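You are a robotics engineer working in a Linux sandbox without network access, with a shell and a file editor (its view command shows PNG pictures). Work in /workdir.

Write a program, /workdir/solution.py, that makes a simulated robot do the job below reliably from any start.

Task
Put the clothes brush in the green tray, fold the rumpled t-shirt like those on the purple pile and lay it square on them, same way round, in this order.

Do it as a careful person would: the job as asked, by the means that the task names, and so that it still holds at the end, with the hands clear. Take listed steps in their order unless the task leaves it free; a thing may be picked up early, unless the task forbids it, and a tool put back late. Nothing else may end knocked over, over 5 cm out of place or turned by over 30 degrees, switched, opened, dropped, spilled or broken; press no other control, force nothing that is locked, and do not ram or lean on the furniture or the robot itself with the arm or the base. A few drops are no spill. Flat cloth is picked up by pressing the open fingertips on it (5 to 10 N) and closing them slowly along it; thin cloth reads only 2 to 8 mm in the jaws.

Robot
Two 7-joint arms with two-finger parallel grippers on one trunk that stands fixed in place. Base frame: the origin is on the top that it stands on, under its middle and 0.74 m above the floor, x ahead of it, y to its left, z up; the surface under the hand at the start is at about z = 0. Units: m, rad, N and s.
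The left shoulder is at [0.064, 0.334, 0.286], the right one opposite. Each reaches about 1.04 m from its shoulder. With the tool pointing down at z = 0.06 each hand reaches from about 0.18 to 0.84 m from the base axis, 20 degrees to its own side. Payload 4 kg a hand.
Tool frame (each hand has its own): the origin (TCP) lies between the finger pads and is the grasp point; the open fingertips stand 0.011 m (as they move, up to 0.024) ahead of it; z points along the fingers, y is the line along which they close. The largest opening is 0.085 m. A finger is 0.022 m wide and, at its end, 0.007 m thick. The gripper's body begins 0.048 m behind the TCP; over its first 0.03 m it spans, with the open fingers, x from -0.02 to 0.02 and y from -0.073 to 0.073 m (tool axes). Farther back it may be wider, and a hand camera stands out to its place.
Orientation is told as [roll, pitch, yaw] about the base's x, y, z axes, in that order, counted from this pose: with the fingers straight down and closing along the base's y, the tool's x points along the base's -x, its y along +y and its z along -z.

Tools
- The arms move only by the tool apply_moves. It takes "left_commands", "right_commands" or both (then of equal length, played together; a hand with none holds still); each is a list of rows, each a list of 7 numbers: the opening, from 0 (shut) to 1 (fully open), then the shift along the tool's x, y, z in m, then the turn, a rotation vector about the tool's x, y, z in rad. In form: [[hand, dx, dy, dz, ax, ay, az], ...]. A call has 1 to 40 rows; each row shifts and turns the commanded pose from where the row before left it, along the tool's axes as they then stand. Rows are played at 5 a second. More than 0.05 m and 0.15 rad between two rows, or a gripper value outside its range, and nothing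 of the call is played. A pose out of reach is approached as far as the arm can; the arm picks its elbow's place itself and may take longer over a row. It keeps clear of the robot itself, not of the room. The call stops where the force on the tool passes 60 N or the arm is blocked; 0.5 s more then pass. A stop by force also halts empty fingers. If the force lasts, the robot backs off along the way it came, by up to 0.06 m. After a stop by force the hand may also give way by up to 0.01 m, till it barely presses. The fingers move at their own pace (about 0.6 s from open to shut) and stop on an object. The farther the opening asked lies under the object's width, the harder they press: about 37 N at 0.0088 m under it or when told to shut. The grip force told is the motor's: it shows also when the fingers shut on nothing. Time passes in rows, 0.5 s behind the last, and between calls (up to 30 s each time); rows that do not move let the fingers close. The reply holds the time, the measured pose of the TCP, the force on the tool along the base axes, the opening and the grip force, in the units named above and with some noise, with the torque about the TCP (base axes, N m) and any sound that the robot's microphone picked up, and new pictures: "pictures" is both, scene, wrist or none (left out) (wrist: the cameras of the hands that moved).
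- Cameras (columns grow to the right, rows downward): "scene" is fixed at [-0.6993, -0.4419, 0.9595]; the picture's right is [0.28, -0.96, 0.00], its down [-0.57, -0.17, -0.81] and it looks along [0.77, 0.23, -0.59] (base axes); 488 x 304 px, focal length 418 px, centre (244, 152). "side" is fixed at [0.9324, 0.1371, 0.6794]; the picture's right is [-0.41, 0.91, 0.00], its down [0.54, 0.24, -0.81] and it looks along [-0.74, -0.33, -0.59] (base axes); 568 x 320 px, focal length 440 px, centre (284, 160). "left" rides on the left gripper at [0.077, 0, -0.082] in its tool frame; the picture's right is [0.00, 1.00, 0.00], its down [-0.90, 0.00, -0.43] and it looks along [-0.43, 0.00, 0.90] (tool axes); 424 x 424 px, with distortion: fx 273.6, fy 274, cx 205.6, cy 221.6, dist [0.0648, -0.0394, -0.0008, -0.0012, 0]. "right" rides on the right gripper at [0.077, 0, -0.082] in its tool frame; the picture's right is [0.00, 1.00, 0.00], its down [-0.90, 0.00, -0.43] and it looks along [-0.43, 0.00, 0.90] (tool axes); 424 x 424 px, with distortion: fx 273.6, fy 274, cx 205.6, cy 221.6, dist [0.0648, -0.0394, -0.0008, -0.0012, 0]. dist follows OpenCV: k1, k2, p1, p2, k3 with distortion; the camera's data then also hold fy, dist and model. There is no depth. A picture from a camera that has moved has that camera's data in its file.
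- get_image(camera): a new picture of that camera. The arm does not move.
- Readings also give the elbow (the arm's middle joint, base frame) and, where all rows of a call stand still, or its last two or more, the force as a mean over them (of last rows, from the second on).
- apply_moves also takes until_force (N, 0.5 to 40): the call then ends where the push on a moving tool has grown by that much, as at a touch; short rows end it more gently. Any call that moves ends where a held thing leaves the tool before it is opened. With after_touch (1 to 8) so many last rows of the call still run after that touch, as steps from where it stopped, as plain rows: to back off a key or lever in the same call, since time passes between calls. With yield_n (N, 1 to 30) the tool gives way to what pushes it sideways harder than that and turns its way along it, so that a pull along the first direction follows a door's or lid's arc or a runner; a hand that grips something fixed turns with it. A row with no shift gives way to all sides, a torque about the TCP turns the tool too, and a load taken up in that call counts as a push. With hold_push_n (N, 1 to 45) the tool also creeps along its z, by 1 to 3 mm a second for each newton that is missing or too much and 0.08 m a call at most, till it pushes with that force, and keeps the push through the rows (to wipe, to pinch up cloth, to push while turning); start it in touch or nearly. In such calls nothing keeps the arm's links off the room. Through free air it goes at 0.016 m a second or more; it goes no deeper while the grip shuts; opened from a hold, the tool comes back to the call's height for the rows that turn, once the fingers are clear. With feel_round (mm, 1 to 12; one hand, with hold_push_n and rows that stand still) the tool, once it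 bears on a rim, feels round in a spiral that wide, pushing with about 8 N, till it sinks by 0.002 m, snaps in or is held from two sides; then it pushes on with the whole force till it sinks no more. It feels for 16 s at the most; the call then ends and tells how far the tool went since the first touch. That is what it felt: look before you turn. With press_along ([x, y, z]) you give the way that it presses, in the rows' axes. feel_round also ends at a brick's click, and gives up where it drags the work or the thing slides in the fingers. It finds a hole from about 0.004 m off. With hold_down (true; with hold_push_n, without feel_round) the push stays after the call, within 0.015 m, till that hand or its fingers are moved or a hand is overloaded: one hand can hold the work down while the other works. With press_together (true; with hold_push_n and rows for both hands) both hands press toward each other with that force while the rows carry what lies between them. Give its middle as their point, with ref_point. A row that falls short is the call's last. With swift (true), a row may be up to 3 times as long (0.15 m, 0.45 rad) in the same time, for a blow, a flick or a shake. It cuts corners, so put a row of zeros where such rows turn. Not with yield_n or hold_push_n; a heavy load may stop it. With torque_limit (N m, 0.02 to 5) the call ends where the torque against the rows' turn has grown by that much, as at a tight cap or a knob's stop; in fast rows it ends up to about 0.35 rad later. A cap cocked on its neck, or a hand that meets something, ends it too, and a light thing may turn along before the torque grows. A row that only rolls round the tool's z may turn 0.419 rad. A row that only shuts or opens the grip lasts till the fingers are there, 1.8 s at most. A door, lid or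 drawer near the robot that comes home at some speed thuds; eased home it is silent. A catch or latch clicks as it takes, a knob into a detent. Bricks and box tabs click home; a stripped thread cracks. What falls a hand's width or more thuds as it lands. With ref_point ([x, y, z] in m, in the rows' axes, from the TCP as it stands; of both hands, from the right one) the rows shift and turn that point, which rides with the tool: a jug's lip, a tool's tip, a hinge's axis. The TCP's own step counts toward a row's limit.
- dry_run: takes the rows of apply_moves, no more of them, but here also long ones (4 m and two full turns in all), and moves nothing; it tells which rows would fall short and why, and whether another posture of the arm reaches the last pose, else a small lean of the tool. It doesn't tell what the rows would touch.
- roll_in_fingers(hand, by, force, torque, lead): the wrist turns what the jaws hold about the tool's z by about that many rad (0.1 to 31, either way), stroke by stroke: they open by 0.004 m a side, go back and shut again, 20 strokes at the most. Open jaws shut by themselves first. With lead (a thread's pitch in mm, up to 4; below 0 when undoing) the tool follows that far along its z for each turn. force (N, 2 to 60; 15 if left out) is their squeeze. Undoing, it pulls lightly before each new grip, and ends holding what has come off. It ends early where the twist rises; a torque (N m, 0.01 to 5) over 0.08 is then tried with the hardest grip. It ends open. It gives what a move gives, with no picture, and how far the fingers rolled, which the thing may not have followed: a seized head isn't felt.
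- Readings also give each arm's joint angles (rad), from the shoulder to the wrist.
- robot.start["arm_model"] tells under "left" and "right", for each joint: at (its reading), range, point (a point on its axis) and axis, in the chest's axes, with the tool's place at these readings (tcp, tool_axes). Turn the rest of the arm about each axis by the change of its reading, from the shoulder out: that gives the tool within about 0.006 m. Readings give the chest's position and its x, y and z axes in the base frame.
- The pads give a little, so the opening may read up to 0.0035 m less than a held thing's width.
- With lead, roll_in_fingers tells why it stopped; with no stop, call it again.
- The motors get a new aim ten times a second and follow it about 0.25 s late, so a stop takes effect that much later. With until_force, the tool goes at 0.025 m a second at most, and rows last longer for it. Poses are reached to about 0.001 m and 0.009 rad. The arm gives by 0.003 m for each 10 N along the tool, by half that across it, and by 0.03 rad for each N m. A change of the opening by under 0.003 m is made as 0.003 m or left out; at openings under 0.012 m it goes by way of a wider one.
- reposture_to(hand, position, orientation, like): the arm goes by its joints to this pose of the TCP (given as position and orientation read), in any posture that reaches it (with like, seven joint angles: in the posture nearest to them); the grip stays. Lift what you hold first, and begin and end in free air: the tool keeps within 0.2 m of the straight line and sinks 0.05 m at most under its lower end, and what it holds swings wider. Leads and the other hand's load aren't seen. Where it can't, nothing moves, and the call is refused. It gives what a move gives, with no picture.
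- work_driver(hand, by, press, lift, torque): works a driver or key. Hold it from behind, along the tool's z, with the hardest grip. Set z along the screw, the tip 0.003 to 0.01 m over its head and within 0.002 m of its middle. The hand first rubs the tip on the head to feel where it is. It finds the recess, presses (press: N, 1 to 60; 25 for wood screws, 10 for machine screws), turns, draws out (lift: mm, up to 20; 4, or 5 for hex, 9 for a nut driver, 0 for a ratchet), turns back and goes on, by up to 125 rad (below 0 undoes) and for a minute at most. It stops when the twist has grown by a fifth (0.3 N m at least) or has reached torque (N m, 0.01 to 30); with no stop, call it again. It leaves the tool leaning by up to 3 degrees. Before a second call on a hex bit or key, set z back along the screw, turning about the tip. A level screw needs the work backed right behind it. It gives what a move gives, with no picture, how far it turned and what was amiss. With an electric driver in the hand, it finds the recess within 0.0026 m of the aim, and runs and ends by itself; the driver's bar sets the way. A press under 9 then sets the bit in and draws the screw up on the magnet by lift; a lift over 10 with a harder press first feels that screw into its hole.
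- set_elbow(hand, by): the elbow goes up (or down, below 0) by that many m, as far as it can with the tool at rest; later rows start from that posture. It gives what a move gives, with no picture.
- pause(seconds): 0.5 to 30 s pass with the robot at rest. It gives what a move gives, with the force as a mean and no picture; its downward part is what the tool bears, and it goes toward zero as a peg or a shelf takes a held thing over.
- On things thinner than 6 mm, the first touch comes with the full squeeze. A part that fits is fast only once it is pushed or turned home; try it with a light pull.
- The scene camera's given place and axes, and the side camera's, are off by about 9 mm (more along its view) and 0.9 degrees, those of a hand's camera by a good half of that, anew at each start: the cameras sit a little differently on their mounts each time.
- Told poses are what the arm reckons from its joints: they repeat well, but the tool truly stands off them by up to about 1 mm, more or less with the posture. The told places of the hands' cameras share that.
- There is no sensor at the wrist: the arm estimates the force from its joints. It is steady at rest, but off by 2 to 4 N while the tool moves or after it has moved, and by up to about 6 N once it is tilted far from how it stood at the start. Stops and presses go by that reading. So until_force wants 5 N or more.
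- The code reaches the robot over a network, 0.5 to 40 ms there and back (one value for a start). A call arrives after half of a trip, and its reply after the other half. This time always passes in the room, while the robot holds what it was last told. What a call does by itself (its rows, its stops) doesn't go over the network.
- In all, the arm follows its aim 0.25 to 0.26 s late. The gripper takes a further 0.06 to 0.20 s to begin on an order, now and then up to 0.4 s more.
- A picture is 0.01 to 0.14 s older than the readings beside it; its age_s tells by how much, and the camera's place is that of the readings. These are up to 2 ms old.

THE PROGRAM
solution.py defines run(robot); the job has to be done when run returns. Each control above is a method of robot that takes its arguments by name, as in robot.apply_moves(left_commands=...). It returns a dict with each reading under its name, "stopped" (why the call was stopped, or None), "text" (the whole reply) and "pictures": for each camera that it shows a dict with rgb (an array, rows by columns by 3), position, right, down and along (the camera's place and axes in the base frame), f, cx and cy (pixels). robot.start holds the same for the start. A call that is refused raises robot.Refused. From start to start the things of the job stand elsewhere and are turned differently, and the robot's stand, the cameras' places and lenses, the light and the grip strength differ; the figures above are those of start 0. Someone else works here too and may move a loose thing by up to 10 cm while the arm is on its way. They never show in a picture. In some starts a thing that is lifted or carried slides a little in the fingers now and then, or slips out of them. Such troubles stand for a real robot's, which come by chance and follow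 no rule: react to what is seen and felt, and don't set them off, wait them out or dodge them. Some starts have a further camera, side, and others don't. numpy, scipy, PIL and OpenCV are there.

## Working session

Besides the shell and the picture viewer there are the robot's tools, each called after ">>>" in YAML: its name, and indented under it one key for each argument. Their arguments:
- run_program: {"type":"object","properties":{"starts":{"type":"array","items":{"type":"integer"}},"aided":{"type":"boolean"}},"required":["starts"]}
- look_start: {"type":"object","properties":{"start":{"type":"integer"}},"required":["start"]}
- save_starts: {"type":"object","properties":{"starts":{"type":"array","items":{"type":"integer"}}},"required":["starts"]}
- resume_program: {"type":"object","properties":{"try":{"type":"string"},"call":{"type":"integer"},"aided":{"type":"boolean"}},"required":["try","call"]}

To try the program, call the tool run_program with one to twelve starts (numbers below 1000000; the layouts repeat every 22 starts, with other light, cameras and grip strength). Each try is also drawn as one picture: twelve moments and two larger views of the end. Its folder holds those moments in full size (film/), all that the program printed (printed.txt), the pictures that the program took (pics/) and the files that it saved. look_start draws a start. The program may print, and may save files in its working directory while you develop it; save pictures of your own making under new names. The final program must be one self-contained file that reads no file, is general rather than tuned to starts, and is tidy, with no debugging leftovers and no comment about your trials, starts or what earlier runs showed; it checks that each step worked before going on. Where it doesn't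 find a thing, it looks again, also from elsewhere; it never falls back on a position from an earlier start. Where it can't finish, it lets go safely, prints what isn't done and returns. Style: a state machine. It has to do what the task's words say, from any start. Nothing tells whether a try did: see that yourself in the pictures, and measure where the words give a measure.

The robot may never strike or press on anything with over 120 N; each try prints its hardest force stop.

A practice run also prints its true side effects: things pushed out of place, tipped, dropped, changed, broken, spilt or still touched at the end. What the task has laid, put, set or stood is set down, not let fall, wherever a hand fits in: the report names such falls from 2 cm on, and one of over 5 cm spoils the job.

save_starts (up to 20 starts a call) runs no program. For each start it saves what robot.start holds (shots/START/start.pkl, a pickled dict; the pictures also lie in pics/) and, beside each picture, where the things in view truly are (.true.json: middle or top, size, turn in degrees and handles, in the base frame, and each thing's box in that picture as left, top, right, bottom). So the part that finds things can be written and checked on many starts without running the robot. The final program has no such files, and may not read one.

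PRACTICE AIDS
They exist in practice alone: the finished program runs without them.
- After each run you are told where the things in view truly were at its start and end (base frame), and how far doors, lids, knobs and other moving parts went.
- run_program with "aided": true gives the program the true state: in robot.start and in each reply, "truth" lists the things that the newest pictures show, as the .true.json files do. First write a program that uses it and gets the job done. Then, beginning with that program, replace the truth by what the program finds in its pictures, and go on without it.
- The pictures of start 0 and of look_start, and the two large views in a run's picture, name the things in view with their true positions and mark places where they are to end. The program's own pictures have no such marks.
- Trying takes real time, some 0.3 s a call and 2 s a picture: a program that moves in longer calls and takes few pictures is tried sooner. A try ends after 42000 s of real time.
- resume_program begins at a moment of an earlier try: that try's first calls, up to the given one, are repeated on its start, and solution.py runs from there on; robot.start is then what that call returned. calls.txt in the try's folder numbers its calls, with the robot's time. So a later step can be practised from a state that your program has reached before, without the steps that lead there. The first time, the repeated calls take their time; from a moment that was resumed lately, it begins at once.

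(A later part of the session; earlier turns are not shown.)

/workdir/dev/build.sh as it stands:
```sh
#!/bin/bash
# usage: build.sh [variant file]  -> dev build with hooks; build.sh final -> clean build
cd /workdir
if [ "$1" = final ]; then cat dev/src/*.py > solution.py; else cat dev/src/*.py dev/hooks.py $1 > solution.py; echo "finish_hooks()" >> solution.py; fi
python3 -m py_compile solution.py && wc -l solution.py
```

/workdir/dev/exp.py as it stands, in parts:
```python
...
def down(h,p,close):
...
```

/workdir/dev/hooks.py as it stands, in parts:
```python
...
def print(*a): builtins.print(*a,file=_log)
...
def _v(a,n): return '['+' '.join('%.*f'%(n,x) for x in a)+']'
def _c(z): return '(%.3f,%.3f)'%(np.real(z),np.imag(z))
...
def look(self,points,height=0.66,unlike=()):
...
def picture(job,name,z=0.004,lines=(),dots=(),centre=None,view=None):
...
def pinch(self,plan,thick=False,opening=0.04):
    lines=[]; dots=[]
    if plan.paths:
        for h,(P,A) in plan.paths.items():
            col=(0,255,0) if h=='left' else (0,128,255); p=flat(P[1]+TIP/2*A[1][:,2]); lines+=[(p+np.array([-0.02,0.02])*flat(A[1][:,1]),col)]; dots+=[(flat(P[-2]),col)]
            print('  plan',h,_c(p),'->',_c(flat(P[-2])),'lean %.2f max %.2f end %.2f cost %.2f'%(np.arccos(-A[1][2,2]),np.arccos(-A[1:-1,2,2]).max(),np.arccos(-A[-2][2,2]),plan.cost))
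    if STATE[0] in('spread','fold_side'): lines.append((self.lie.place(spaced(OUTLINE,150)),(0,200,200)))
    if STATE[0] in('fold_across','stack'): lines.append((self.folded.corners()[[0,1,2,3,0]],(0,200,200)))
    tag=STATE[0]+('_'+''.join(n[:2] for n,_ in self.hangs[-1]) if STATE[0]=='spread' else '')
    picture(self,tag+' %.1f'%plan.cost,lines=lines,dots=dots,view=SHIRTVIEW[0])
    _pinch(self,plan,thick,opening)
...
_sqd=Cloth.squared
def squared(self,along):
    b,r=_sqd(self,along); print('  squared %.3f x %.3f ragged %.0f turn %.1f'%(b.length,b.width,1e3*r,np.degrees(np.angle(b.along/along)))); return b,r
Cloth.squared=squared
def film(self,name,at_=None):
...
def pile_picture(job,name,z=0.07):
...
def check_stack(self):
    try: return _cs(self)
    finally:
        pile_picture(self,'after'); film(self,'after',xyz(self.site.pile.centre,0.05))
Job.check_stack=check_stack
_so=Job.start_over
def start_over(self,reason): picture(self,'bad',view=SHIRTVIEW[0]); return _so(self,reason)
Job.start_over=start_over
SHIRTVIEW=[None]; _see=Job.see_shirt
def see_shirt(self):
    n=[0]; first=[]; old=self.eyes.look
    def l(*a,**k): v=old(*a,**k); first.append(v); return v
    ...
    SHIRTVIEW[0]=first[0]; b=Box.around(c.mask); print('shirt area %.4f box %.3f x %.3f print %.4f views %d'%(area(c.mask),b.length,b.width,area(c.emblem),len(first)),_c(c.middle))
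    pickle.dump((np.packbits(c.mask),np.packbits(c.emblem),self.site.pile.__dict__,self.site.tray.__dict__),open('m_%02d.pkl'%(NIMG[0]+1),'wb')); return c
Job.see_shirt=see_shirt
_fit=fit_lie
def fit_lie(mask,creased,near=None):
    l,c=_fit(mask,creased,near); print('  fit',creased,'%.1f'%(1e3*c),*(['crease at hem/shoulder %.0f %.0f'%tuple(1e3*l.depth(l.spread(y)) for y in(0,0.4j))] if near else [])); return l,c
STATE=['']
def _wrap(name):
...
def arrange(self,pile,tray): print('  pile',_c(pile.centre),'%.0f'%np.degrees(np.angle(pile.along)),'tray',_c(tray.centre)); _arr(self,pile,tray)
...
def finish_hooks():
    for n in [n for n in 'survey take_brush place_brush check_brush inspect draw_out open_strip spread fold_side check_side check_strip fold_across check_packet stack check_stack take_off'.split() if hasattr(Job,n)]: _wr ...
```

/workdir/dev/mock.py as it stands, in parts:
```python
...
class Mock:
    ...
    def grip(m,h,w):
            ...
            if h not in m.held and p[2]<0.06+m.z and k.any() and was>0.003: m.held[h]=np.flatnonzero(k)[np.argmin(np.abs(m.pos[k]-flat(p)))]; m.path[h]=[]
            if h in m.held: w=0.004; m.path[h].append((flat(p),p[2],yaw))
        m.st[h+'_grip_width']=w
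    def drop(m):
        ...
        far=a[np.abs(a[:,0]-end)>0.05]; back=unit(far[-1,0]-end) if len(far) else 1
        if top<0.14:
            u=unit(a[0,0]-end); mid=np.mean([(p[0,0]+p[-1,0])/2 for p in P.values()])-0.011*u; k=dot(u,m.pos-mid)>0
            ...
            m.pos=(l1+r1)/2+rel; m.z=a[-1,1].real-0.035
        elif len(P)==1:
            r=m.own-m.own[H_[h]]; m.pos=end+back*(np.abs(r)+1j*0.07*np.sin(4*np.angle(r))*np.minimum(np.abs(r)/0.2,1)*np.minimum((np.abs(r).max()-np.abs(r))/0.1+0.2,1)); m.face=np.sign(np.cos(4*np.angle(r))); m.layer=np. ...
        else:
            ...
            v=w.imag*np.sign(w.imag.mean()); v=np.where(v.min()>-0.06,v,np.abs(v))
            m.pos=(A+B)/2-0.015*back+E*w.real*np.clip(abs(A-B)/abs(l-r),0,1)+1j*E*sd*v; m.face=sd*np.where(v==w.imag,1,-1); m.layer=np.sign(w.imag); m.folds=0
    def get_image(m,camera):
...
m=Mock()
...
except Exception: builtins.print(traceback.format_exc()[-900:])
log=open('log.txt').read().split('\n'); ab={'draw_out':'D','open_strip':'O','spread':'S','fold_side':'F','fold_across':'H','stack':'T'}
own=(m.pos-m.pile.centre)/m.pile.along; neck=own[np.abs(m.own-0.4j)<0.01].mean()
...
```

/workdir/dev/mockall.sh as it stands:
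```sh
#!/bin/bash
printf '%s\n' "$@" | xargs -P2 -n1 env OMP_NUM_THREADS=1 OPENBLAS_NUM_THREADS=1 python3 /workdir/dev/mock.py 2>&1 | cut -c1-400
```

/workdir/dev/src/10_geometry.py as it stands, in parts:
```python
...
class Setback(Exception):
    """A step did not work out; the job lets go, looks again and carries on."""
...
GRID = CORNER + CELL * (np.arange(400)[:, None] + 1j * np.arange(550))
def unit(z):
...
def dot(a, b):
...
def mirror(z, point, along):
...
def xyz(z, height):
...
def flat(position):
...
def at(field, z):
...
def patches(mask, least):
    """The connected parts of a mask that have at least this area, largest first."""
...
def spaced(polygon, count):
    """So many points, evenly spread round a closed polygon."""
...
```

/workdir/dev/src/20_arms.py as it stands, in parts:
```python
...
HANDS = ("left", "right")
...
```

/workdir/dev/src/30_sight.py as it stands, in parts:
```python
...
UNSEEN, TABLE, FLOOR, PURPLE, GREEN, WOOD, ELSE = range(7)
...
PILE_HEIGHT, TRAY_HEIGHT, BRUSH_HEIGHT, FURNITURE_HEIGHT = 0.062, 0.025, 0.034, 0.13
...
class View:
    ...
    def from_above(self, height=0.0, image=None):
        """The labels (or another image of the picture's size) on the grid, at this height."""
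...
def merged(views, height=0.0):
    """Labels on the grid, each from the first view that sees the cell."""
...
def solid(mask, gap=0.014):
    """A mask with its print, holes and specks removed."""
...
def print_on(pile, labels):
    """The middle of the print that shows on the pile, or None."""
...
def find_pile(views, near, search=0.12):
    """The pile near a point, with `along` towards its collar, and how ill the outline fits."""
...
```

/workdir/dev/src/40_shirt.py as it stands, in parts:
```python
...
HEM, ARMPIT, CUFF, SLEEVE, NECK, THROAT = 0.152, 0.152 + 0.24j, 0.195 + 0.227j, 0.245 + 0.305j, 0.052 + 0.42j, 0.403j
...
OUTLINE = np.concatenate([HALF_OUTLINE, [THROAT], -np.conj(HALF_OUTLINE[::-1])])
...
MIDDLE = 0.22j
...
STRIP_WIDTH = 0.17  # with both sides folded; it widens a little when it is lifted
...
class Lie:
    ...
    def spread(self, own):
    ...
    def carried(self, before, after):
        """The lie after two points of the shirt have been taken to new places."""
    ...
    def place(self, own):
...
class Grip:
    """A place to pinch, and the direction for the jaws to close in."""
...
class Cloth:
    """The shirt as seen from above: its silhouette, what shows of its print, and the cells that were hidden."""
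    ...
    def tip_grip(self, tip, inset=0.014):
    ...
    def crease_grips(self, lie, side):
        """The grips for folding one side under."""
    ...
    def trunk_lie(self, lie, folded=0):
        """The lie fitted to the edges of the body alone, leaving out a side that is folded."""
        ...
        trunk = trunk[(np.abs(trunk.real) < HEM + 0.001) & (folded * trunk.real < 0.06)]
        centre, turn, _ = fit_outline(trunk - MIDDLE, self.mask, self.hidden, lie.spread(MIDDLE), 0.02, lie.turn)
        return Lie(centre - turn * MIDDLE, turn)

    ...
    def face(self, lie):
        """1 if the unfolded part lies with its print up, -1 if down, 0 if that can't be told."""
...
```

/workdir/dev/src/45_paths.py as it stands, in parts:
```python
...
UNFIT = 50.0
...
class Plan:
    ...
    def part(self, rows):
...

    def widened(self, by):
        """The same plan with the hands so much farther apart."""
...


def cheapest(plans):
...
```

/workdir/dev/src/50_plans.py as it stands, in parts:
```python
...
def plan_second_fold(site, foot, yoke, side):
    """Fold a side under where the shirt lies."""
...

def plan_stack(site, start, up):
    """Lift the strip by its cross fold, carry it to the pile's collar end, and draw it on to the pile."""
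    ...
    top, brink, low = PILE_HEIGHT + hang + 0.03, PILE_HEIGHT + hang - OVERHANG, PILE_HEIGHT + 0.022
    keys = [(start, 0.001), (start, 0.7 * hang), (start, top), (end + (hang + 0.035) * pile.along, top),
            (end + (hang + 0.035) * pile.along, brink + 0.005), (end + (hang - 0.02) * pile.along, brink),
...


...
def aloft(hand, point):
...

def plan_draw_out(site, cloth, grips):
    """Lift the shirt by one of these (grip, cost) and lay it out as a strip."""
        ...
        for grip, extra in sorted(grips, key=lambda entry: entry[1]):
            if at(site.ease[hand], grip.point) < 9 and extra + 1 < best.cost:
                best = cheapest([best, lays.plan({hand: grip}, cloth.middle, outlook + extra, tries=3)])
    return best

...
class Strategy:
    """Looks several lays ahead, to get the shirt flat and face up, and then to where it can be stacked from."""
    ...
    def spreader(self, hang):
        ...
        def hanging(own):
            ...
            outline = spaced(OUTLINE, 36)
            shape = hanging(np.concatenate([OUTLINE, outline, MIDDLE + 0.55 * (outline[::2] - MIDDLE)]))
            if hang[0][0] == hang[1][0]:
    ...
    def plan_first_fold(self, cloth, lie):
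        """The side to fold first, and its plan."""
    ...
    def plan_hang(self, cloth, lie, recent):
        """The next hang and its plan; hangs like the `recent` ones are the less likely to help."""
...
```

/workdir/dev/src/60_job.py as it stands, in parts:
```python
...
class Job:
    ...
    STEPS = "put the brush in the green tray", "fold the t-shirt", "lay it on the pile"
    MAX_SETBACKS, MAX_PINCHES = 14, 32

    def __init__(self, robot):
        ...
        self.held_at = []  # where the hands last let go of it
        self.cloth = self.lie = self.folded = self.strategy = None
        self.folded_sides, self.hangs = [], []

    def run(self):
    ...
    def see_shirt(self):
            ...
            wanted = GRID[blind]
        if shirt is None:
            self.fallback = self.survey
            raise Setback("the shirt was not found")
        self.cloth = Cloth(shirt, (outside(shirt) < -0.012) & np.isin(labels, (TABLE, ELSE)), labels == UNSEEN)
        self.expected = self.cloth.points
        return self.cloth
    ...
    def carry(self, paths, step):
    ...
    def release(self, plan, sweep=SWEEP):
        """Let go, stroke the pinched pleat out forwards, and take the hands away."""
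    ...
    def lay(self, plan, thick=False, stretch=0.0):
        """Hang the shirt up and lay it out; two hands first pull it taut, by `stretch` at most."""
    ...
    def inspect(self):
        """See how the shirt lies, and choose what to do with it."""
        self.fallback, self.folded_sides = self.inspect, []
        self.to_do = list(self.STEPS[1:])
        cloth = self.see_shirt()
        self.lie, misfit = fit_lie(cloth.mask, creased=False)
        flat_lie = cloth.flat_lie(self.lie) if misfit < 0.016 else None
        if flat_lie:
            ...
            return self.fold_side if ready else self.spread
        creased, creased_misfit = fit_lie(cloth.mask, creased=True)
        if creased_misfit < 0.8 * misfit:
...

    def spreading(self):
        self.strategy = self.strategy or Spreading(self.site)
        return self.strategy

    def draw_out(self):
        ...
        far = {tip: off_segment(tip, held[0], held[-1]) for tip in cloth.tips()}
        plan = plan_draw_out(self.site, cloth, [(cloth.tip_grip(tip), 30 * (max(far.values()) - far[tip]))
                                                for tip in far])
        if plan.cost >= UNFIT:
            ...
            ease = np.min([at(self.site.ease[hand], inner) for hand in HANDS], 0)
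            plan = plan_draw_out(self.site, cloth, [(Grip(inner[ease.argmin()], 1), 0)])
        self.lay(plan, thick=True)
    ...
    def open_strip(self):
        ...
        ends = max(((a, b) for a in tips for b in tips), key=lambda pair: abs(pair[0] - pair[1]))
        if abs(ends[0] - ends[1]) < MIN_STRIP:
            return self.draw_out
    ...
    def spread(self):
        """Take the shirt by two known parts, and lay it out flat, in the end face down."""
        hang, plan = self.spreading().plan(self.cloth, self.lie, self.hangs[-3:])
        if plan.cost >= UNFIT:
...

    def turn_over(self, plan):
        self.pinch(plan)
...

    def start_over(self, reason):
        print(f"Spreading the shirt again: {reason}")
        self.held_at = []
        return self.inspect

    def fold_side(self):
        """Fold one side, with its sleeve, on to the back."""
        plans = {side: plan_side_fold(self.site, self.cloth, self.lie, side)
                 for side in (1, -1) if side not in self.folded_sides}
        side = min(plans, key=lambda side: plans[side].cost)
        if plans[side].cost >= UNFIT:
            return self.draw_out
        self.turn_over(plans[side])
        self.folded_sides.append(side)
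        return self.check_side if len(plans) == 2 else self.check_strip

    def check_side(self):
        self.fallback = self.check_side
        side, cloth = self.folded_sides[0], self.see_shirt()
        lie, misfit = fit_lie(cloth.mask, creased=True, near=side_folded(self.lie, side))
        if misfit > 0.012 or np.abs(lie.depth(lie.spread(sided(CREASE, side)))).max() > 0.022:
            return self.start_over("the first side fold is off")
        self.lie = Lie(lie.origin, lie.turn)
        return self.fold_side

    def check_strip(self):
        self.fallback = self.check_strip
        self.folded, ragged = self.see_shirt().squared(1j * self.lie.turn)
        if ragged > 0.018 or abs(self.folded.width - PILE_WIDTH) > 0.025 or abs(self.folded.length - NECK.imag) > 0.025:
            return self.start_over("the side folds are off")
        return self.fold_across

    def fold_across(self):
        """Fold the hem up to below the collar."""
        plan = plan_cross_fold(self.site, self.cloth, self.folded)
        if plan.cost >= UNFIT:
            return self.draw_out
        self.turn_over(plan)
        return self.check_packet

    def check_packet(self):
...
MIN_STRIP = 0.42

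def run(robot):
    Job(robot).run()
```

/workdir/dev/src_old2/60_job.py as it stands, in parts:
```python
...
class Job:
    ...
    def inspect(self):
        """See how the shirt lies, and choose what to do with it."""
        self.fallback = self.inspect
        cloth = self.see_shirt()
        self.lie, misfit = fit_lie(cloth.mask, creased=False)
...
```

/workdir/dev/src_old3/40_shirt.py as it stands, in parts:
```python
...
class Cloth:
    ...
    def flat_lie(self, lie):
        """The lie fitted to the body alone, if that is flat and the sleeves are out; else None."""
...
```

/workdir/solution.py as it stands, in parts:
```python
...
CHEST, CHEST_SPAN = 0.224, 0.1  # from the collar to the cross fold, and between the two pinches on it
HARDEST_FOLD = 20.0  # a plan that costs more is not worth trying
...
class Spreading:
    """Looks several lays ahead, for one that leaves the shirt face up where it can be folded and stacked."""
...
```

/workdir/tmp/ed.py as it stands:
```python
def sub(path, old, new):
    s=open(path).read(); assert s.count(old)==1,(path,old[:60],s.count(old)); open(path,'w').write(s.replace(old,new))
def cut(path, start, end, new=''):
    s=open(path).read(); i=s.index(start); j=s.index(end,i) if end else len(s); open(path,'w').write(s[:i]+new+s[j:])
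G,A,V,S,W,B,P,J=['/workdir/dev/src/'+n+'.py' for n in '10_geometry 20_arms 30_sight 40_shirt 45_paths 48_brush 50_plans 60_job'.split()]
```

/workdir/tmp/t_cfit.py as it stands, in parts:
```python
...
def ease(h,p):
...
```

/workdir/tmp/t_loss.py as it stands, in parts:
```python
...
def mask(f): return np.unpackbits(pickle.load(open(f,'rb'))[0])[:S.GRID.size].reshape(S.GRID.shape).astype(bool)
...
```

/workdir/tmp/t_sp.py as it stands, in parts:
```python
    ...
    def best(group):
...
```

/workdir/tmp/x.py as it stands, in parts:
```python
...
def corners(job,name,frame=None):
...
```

View /workdir/tmp/a.png

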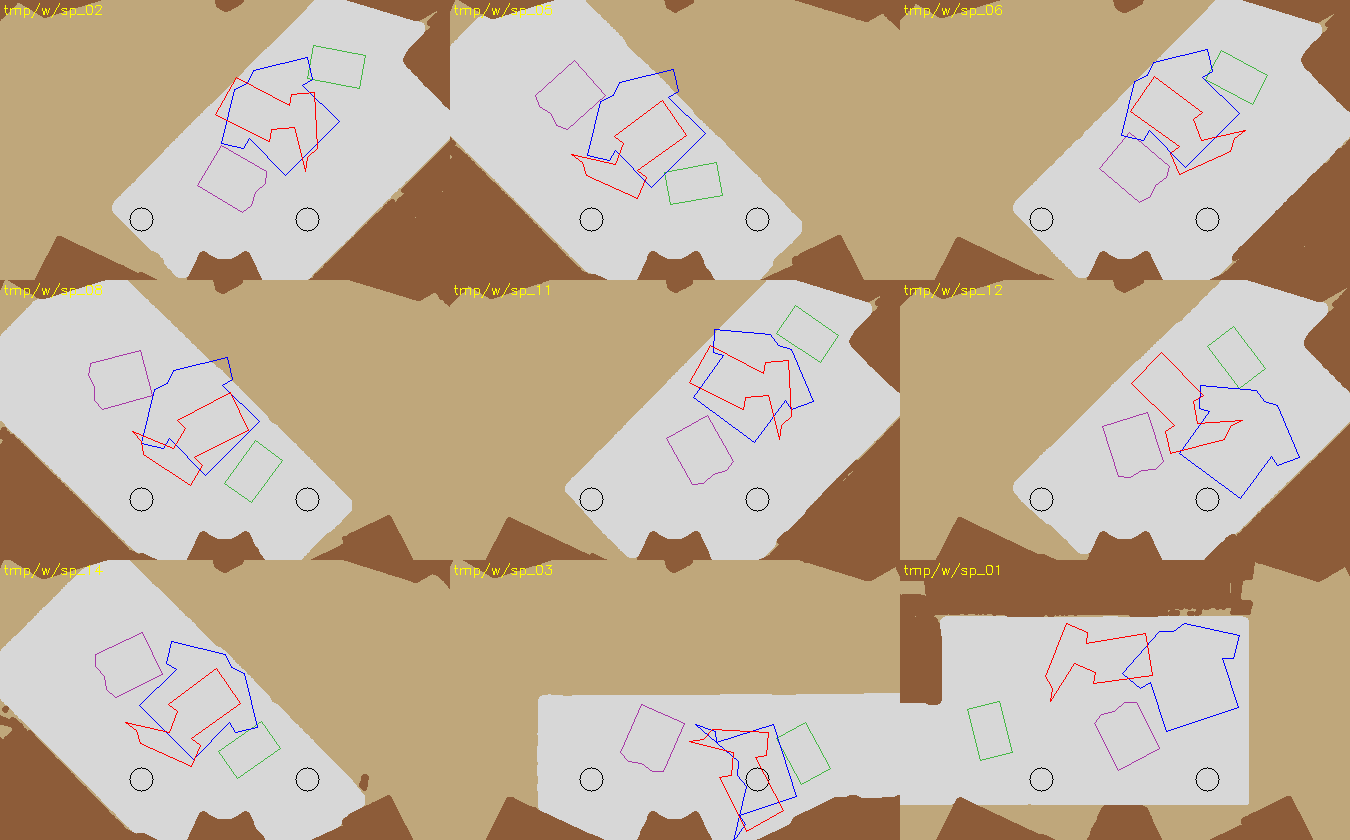

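```bash
cd /workdir && python3 - <<'EOF'
exec(open('/workdir/tmp/ed.py').read())
sub(P,"shape = hanging(np.concatenate([OUTLINE, outline, MIDDLE + 0.55 * (outline[::2] - MIDDLE)]))","shape = hanging(np.concatenate([OUTLINE, outline, MIDDLE + 0.55 * (outline[::2] - MIDDLE),\n                                            np.linspace(left, right, 6)]))")
sub(P,"def plan_stack(site, start, up):","def plan_stack(site, start, up, height=0.001):")
sub(P,"keys = [(start, 0.001), (start","keys = [(start, height), (start")
sub(S,"lie.spread(MIDDLE), 0.02, lie.turn)","lie.spread(MIDDLE), 0.06, lie.turn)")
sub(J,'''        self.cloth = self.lie = self.folded = self.strategy = None
        self.folded_sides, self.hangs = [], []
''','''        self.cloth = self.lie = self.strip = self.strategy = self.pile_print = None
        self.hangs, self.first_side, self.shallow_pinches, self.over_pile = [], 0, 0, False
''')
sub(J,"MAX_SETBACKS, MAX_PINCHES = 14, 32","MAX_SETBACKS, MAX_PINCHES = 20, 60")
sub(J,"        self.fallback, self.folded_sides = self.inspect, []\n","        self.fallback = self.inspect\n")
cut(J,"        flat_lie = cloth.flat_lie(self.lie)","        creased, creased_misfit",'''        trunk = cloth.trunk_lie(self.lie)
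        if misfit < 0.018 and cloth.is_flat(trunk):
            self.lie = trunk
            return self.fold_first if cloth.face(trunk) > 0 else self.spread
''')
sub(J,'''    def spreading(self):
        self.strategy = self.strategy or Spreading(self.site)
''','''    def planner(self):
        self.strategy = self.strategy or Strategy(self.site)
''')
sub(J,"and lay it out flat, in the end face down.","and lay it out flat, in the end face up.")
sub(J,"self.spreading().plan(self.cloth","self.planner().plan_hang(self.cloth")
sub(J,'''        if abs(ends[0] - ends[1]) < MIN_STRIP:''','''        if abs(ends[0] - ends[1]) < NECK.imag:''')
cut(J,"    def turn_over(self, plan):","def run(robot)",'''    def start_over(self, reason):
        print(f"Spreading the shirt again: {reason}")
        self.held_at = []
        return self.inspect

    def fold_first(self):
        """Hang the shirt from one side's crease, and lay it with that side beneath where it can be stacked from."""
        self.first_side, plan = self.planner().plan_first_fold(self.cloth, self.lie)
        if plan.cost >= 1.5 * HARDEST_FOLD:
            return self.spread
        self.pinch(plan)
        self.expected = plan.lands
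        self.carry(plan.part(slice(2, -6)), 0.045)
        self.carry(plan.part(slice(-6, -1)), 0.03)
        self.release(plan)
        self.lie = self.lie.carried(*([flat(plan.paths[hand][0][row]) for hand in HANDS] for row in (1, -2)))
        return self.check_first

    def check_first(self):
        self.fallback = self.check_first
        cloth = self.see_shirt()
        self.lie = cloth.trunk_lie(self.lie, self.first_side)
        if not cloth.is_flat(self.lie, self.first_side) or cloth.face(self.lie) <= 0:
            return self.start_over("the first side fold is off")
        return self.fold_second

    def fold_second(self):
        grips = self.cloth.crease_grips(self.lie, -self.first_side)
        plan = plan_second_fold(self.site, grips["foot"].point, grips["yoke"].point, -self.first_side)
        if plan.cost >= UNFIT:
            return self.start_over("the second side cannot be reached")
        self.pinch(plan)
        self.carry(plan.part(slice(2, -1)), 0.03)
        self.release(plan)
        self.shallow_pinches = 0
        return self.check_strip

    def check_strip(self):
        self.fallback = self.check_strip
        cloth = self.see_shirt()
        self.strip, ragged = cloth.squared(1j * self.lie.turn)
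        emblem = (GRID[cloth.emblem] - self.strip.centre) / self.strip.along
        if (ragged > 0.018 or abs(self.strip.width - STRIP_WIDTH) > 0.022 or abs(self.strip.length - NECK.imag) > 0.022
                or len(emblem) < 30 or abs(emblem.imag.mean()) > 0.016):
            return self.start_over("the side folds are off")
        return self.stack

    # ------------------------------------------------------------------------- stacking

    def see_pile(self):
        views = []
        for height in (0.5, 0.6):
            views.insert(0, self.eyes.look(self.site.pile.corners(0.03), height, unlike=views))
            pile, misfit = find_pile(views, self.site.pile.centre)
            self.pile_print = print_on(pile, merged(views, PILE_HEIGHT))
            if misfit < 0.007 and self.pile_print is not None:
                self.site.arrange(pile, self.site.tray)
                return
        self.fallback = self.survey
        raise Setback("the pile was not found")

    def stack(self):
        """Lift the strip by its cross fold, and lay it on the pile."""
        self.see_pile()
        strip = self.strip
        plan = plan_stack(self.site, strip.centre + strip.along * (strip.length / 2 - CHEST), strip.along,
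                          0.001 - 0.001 * self.shallow_pinches)
        if plan.cost >= UNFIT:
            return self.start_over("the folded shirt cannot be reached")
        self.pinch(plan, opening=0.052 + 0.004 * self.shallow_pinches)
        if min(map(self.arms.width, HANDS)) < 0.0042 and self.shallow_pinches < 2:
            self.shallow_pinches += 1
            self.release(plan.undone(), sweep=0)
            return self.check_strip
        self.over_pile = True
        self.carry(plan.part(slice(2, -1)), 0.035)
        self.release(plan, sweep=0)
        self.to_do = list(self.STEPS[2:])
        return self.check_stack

    def check_stack(self):
        """Nothing may stick out beyond the pile, and the print has to be where the pile's was."""
        self.fallback, pile = self.check_stack, self.site.pile
        labels = self.eyes.look(pile.corners(0.03), 0.5).from_above(PILE_HEIGHT + 0.012)
        stack = patches(solid(labels == PURPLE) | pile.mask(), 0)[0]
        emblem = print_on(pile, labels)
        if (stack & ~pile.mask(0.028)).sum() > 5 or emblem is None or abs(emblem - self.pile_print) > 0.035:
            return self.take_off
        self.to_do = []
        return None

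    def take_off(self):
        """Lift the shirt off the pile by its middle, to fold it again."""
        print("The shirt does not lie neatly on the pile.")
        self.fallback, pile = self.inspect, self.site.pile
        grips = [(Grip(pile.centre - 0.03 * pile.along, pile.along * turn, PILE_HEIGHT + 0.004), 0) for turn in (1, 1j)]
        self.lay(plan_draw_out(self.site, pile.centre, grips), thick=True)
        return self.inspect


''')
sub(J,'''        if shirt is None:
            self.fallback = self.survey
            raise Setback("the shirt was not found")
''','''        if shirt is None:
            self.fallback, self.over_pile = self.take_off if self.over_pile else self.survey, False
            raise Setback("the shirt was not found")
        self.over_pile = False
''')
sub(J,"plan = plan_draw_out(self.site, cloth, [(cloth.tip_grip(tip), 30 * (max(far.values()) - far[tip]))\n                                                for tip in far])","plan = plan_draw_out(self.site, cloth.middle, [(cloth.tip_grip(tip), 30 * (max(far.values()) - far[tip]))\n                                                       for tip in far])")
sub(J,"plan_draw_out(self.site, cloth, [(Grip(inner","plan_draw_out(self.site, cloth.middle, [(Grip(inner")
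sub(J,'''        self.lay(plan_draw_out(self.site, pile.centre, grips), thick=True)
''','''        self.over_pile, self.expected = True, GRID[self.site.room > 0.1]
        self.lay(plan_draw_out(self.site, pile.centre, grips), thick=True)
''')
sub(P,"def plan_draw_out(site, cloth, grips):","def plan_draw_out(site, middle, grips):")
sub(P,"if at(site.ease[hand], grip.point) < 9 and extra + 1 < best.cost:\n                best = cheapest([best, lays.plan({hand: grip}, cloth.middle, outlook + extra, tries=3)])","if aloft(hand, grip.point) < 4 and extra + 1 < best.cost:\n                best = cheapest([best, lays.plan({hand: grip}, middle, outlook + extra, tries=3)])")
sub(W,'''    def widened(self, by):''','''    def undone(self):
        """The way back from the pinch."""
        return replace(self, paths=self.part([0, 1, 0]))

    def widened(self, by):''')
p='/workdir/dev/hooks.py'
sub(p,"if STATE[0] in('spread','fold_side')","if STATE[0] in('spread','fold_first','fold_second')")
sub(p,"if STATE[0] in('fold_across','stack'): lines.append((self.folded.corners()","if STATE[0]=='stack': lines.append((self.strip.corners()")
sub(p,"fold_side check_side check_strip fold_across check_packet stack","fold_first check_first fold_second check_strip stack")
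cut(p,"def fit_lie(mask,creased,near=None):","STATE=['']",'''def fit_lie(mask,creased):
    l,c=_fit(mask,creased); print('  fit',creased,'%.1f'%(1e3*c)); return l,c
_isf=Cloth.is_flat
def is_flat(self,lie,folded=0):
    r=_isf(self,lie,folded)
    if folded or r: own=lie.own(self.points); print('  flat',r,folded,*[_v([1e3*(s*own.real)[np.abs(own.imag-y)<0.012].max(initial=0) for y in(.02,.11,.2,.29,.37)],0) for s in(1,-1)],'y %.0f %.0f'%(1e3*own.imag.min(),1e3*own.imag.max()),'print',_c(lie.own(GRID[self.emblem]).mean()) if self.emblem.any() else '')
    return r
Cloth.is_flat=is_flat
''')
sub(p,"b.along/along)))); return b,r","b.along/along))),'widths',_v([1e3*np.ptp(o.imag[np.abs(o.real-y)<0.008]) if (np.abs(o.real-y)<0.008).any() else 0 for y in(-.19,-.1,0,.1,.165)],0),'print',_c(((GRID[self.emblem]-b.centre)/b.along).mean()) if self.emblem.any() else ''); return b,r")
sub(p,"b,r=_sqd(self,along); print(","b,r=_sqd(self,along); o=(self.points-b.centre)/b.along; print(")
sub(p,"pickle.dump((np.packbits(c.mask),np.packbits(c.emblem),","pickle.dump((np.packbits(c.mask),np.packbits(c.emblem),np.packbits(c.hidden),")
sub(p,"        pile_picture(self,'after'); film(self,'after',xyz(self.site.pile.centre,0.05))","        pile_picture(self,'after'); film(self,'after',xyz(self.site.pile.centre,0.05)); pile=self.site.pile; L=LAST[-1].from_above(PILE_HEIGHT+0.012); o=(GRID[patches(solid(L==PURPLE)&pile.mask(0.1),0)[0]]-pile.centre)/pile.along; e=print_on(pile,L)\n        print('  stack along %.0f %.0f across %.0f %.0f'%tuple(1e3*np.array([o.real.min(),o.real.max(),o.imag.min(),o.imag.max()])),'print',_c((e-self.pile_print)/pile.along) if e else None)")
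sub(p,"def start_over(self,reason): picture(self,'bad',view=SHIRTVIEW[0])","def start_over(self,reason): picture(self,'bad',view=SHIRTVIEW[0],lines=[(self.lie.place(spaced(OUTLINE,150)),(0,200,200))])")

p='/workdir/dev/mock.py'
cut(p,"        if top<0.14:","        elif len(P)==1:",'''        if len(P)==2: (l0,l1),(r0,r1)=[P[h][[0,-1],0] for h in HANDS]; own=m.own[list(H_.values())]
        if len(P)==2 and (np.abs(np.abs(own.real)-0.082)<0.025).all() and abs(own[0].imag-own[1].imag)>0.3 or m.folds==2 and len(P)==2:
            E=unit(l1-r1); rel=(m.pos-(l0+r0)/2)*E/unit(l0-r0); k=dot(back,rel)<0
            rel[k]=mirror(rel[k],0,E); m.face[k]*=-1; m.layer[k]=2*m.layer.min()-1-m.layer[k]; m.folds+=1; m.pos=(l1+r1)/2+rel
            if m.folds==3: m.z=0.074; m.pos=m.pos-0.02*back
''')
sub(p,"m.face=np.sign(np.cos(4*np.angle(r))); m.layer=np.angle(r); m.folds=0","m.face=np.sign(np.cos(4*np.angle(r))); m.layer=np.angle(r); m.folds=0; m.z=0.004")
sub(p,"m.face=sd*np.where(v==w.imag,1,-1)","m.face=sd*np.where(v==w.imag,1,-1)")
sub(p,"if h in m.held: w=0.004;","if h in m.held: w=0.005;")
sub(p,"'fold_side':'F','fold_across':'H'","'fold_first':'F','fold_second':'G','take_off':'X'")
sub('/workdir/dev/seq.py',"'fold_side':'F','fold_across':'H'","'fold_first':'F','fold_second':'G','take_off':'X'")
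EOF
echo "Job.MAX_PINCHES=22" > dev/v15.py; dev/build.sh dev/v15.py && time dev/mockall.sh 0 2 5 6 1 12
```

```text
1976 solution.py
0 t334 bad 0 D1.0 D0.5 O1.1 slsl7.4 hehe6.7 F3.1 G0.2 T2.0 | [] Done. neck 0.097 -0.002
2 t812 bad 0 D0.7 D0.7 O1.9 hehe14.5 F12.1 G0.3 T5.6 X0.9 D0.7 O1.9 slsl15.1 hehe11.9 F9.6 G0.3 T5.7 X0.9 D0.7 O1.9 slsl17.0 hehe15.0 F12.1 G0.3 T5.7 | ['Not done: lay it on the pile'] Not done: lay it on  neck 0.101 -0.004
5 t346 bad 0 D0.9 D1.0 O3.6 shsh16.5 hehe11.7 F5.4 G0.9 T2.5 | [] Done. neck 0.096 -0.003
6 t302 bad 3 D0.9 D0.9 O3.1 hehe18.8 F7.2 G1.0 T4.7 | [] Done. neck 0.096 -0.001
1 t331 bad 1 D1.0 D0.7 O1.7 shsh12.1 hehe11.2 F3.4 G0.2 T1.8 | [] Done. neck 0.093 0.002
12 t309 bad 0 D0.8 D0.9 O3.0 slsl21.7 hehe18.7 F7.2 G0.7 T2.6 | [] Done. neck 0.096 -0.002
real	2m13.967s
user	3m42.325s
sys	0m16.060s
```

```bash
cd /workdir && ls dev dev/src && wc -l dev/src/*
```

```text
dev:
after.py
base.py
build.sh
exp.py
ff.py
hooks.py
kin.py
lg.sh
mock.py
mock0.py
mockall.sh
mont.py
pick.py
rect.py
rr.py
seq.py
sol_021.py
src
src_old1
src_old2
src_old3
v10.py
v11.py
v12.py
v13.py
v14.py
v15.py
x2.py
x3.py
x4.py
x5.py
x6.py
x7.py
x8.py
x9.py
x_fold.py
xbase.py
xm.py
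xr.py

dev/src:
10_geometry.py
20_arms.py
30_sight.py
40_shirt.py
45_paths.py
48_brush.py
50_plans.py
60_job.py
  167 dev/src/10_geometry.py
  271 dev/src/20_arms.py
  306 dev/src/30_sight.py
  216 dev/src/40_shirt.py
  118 dev/src/45_paths.py
   34 dev/src/48_brush.py
  303 dev/src/50_plans.py
  436 dev/src/60_job.py
 1851 total
```

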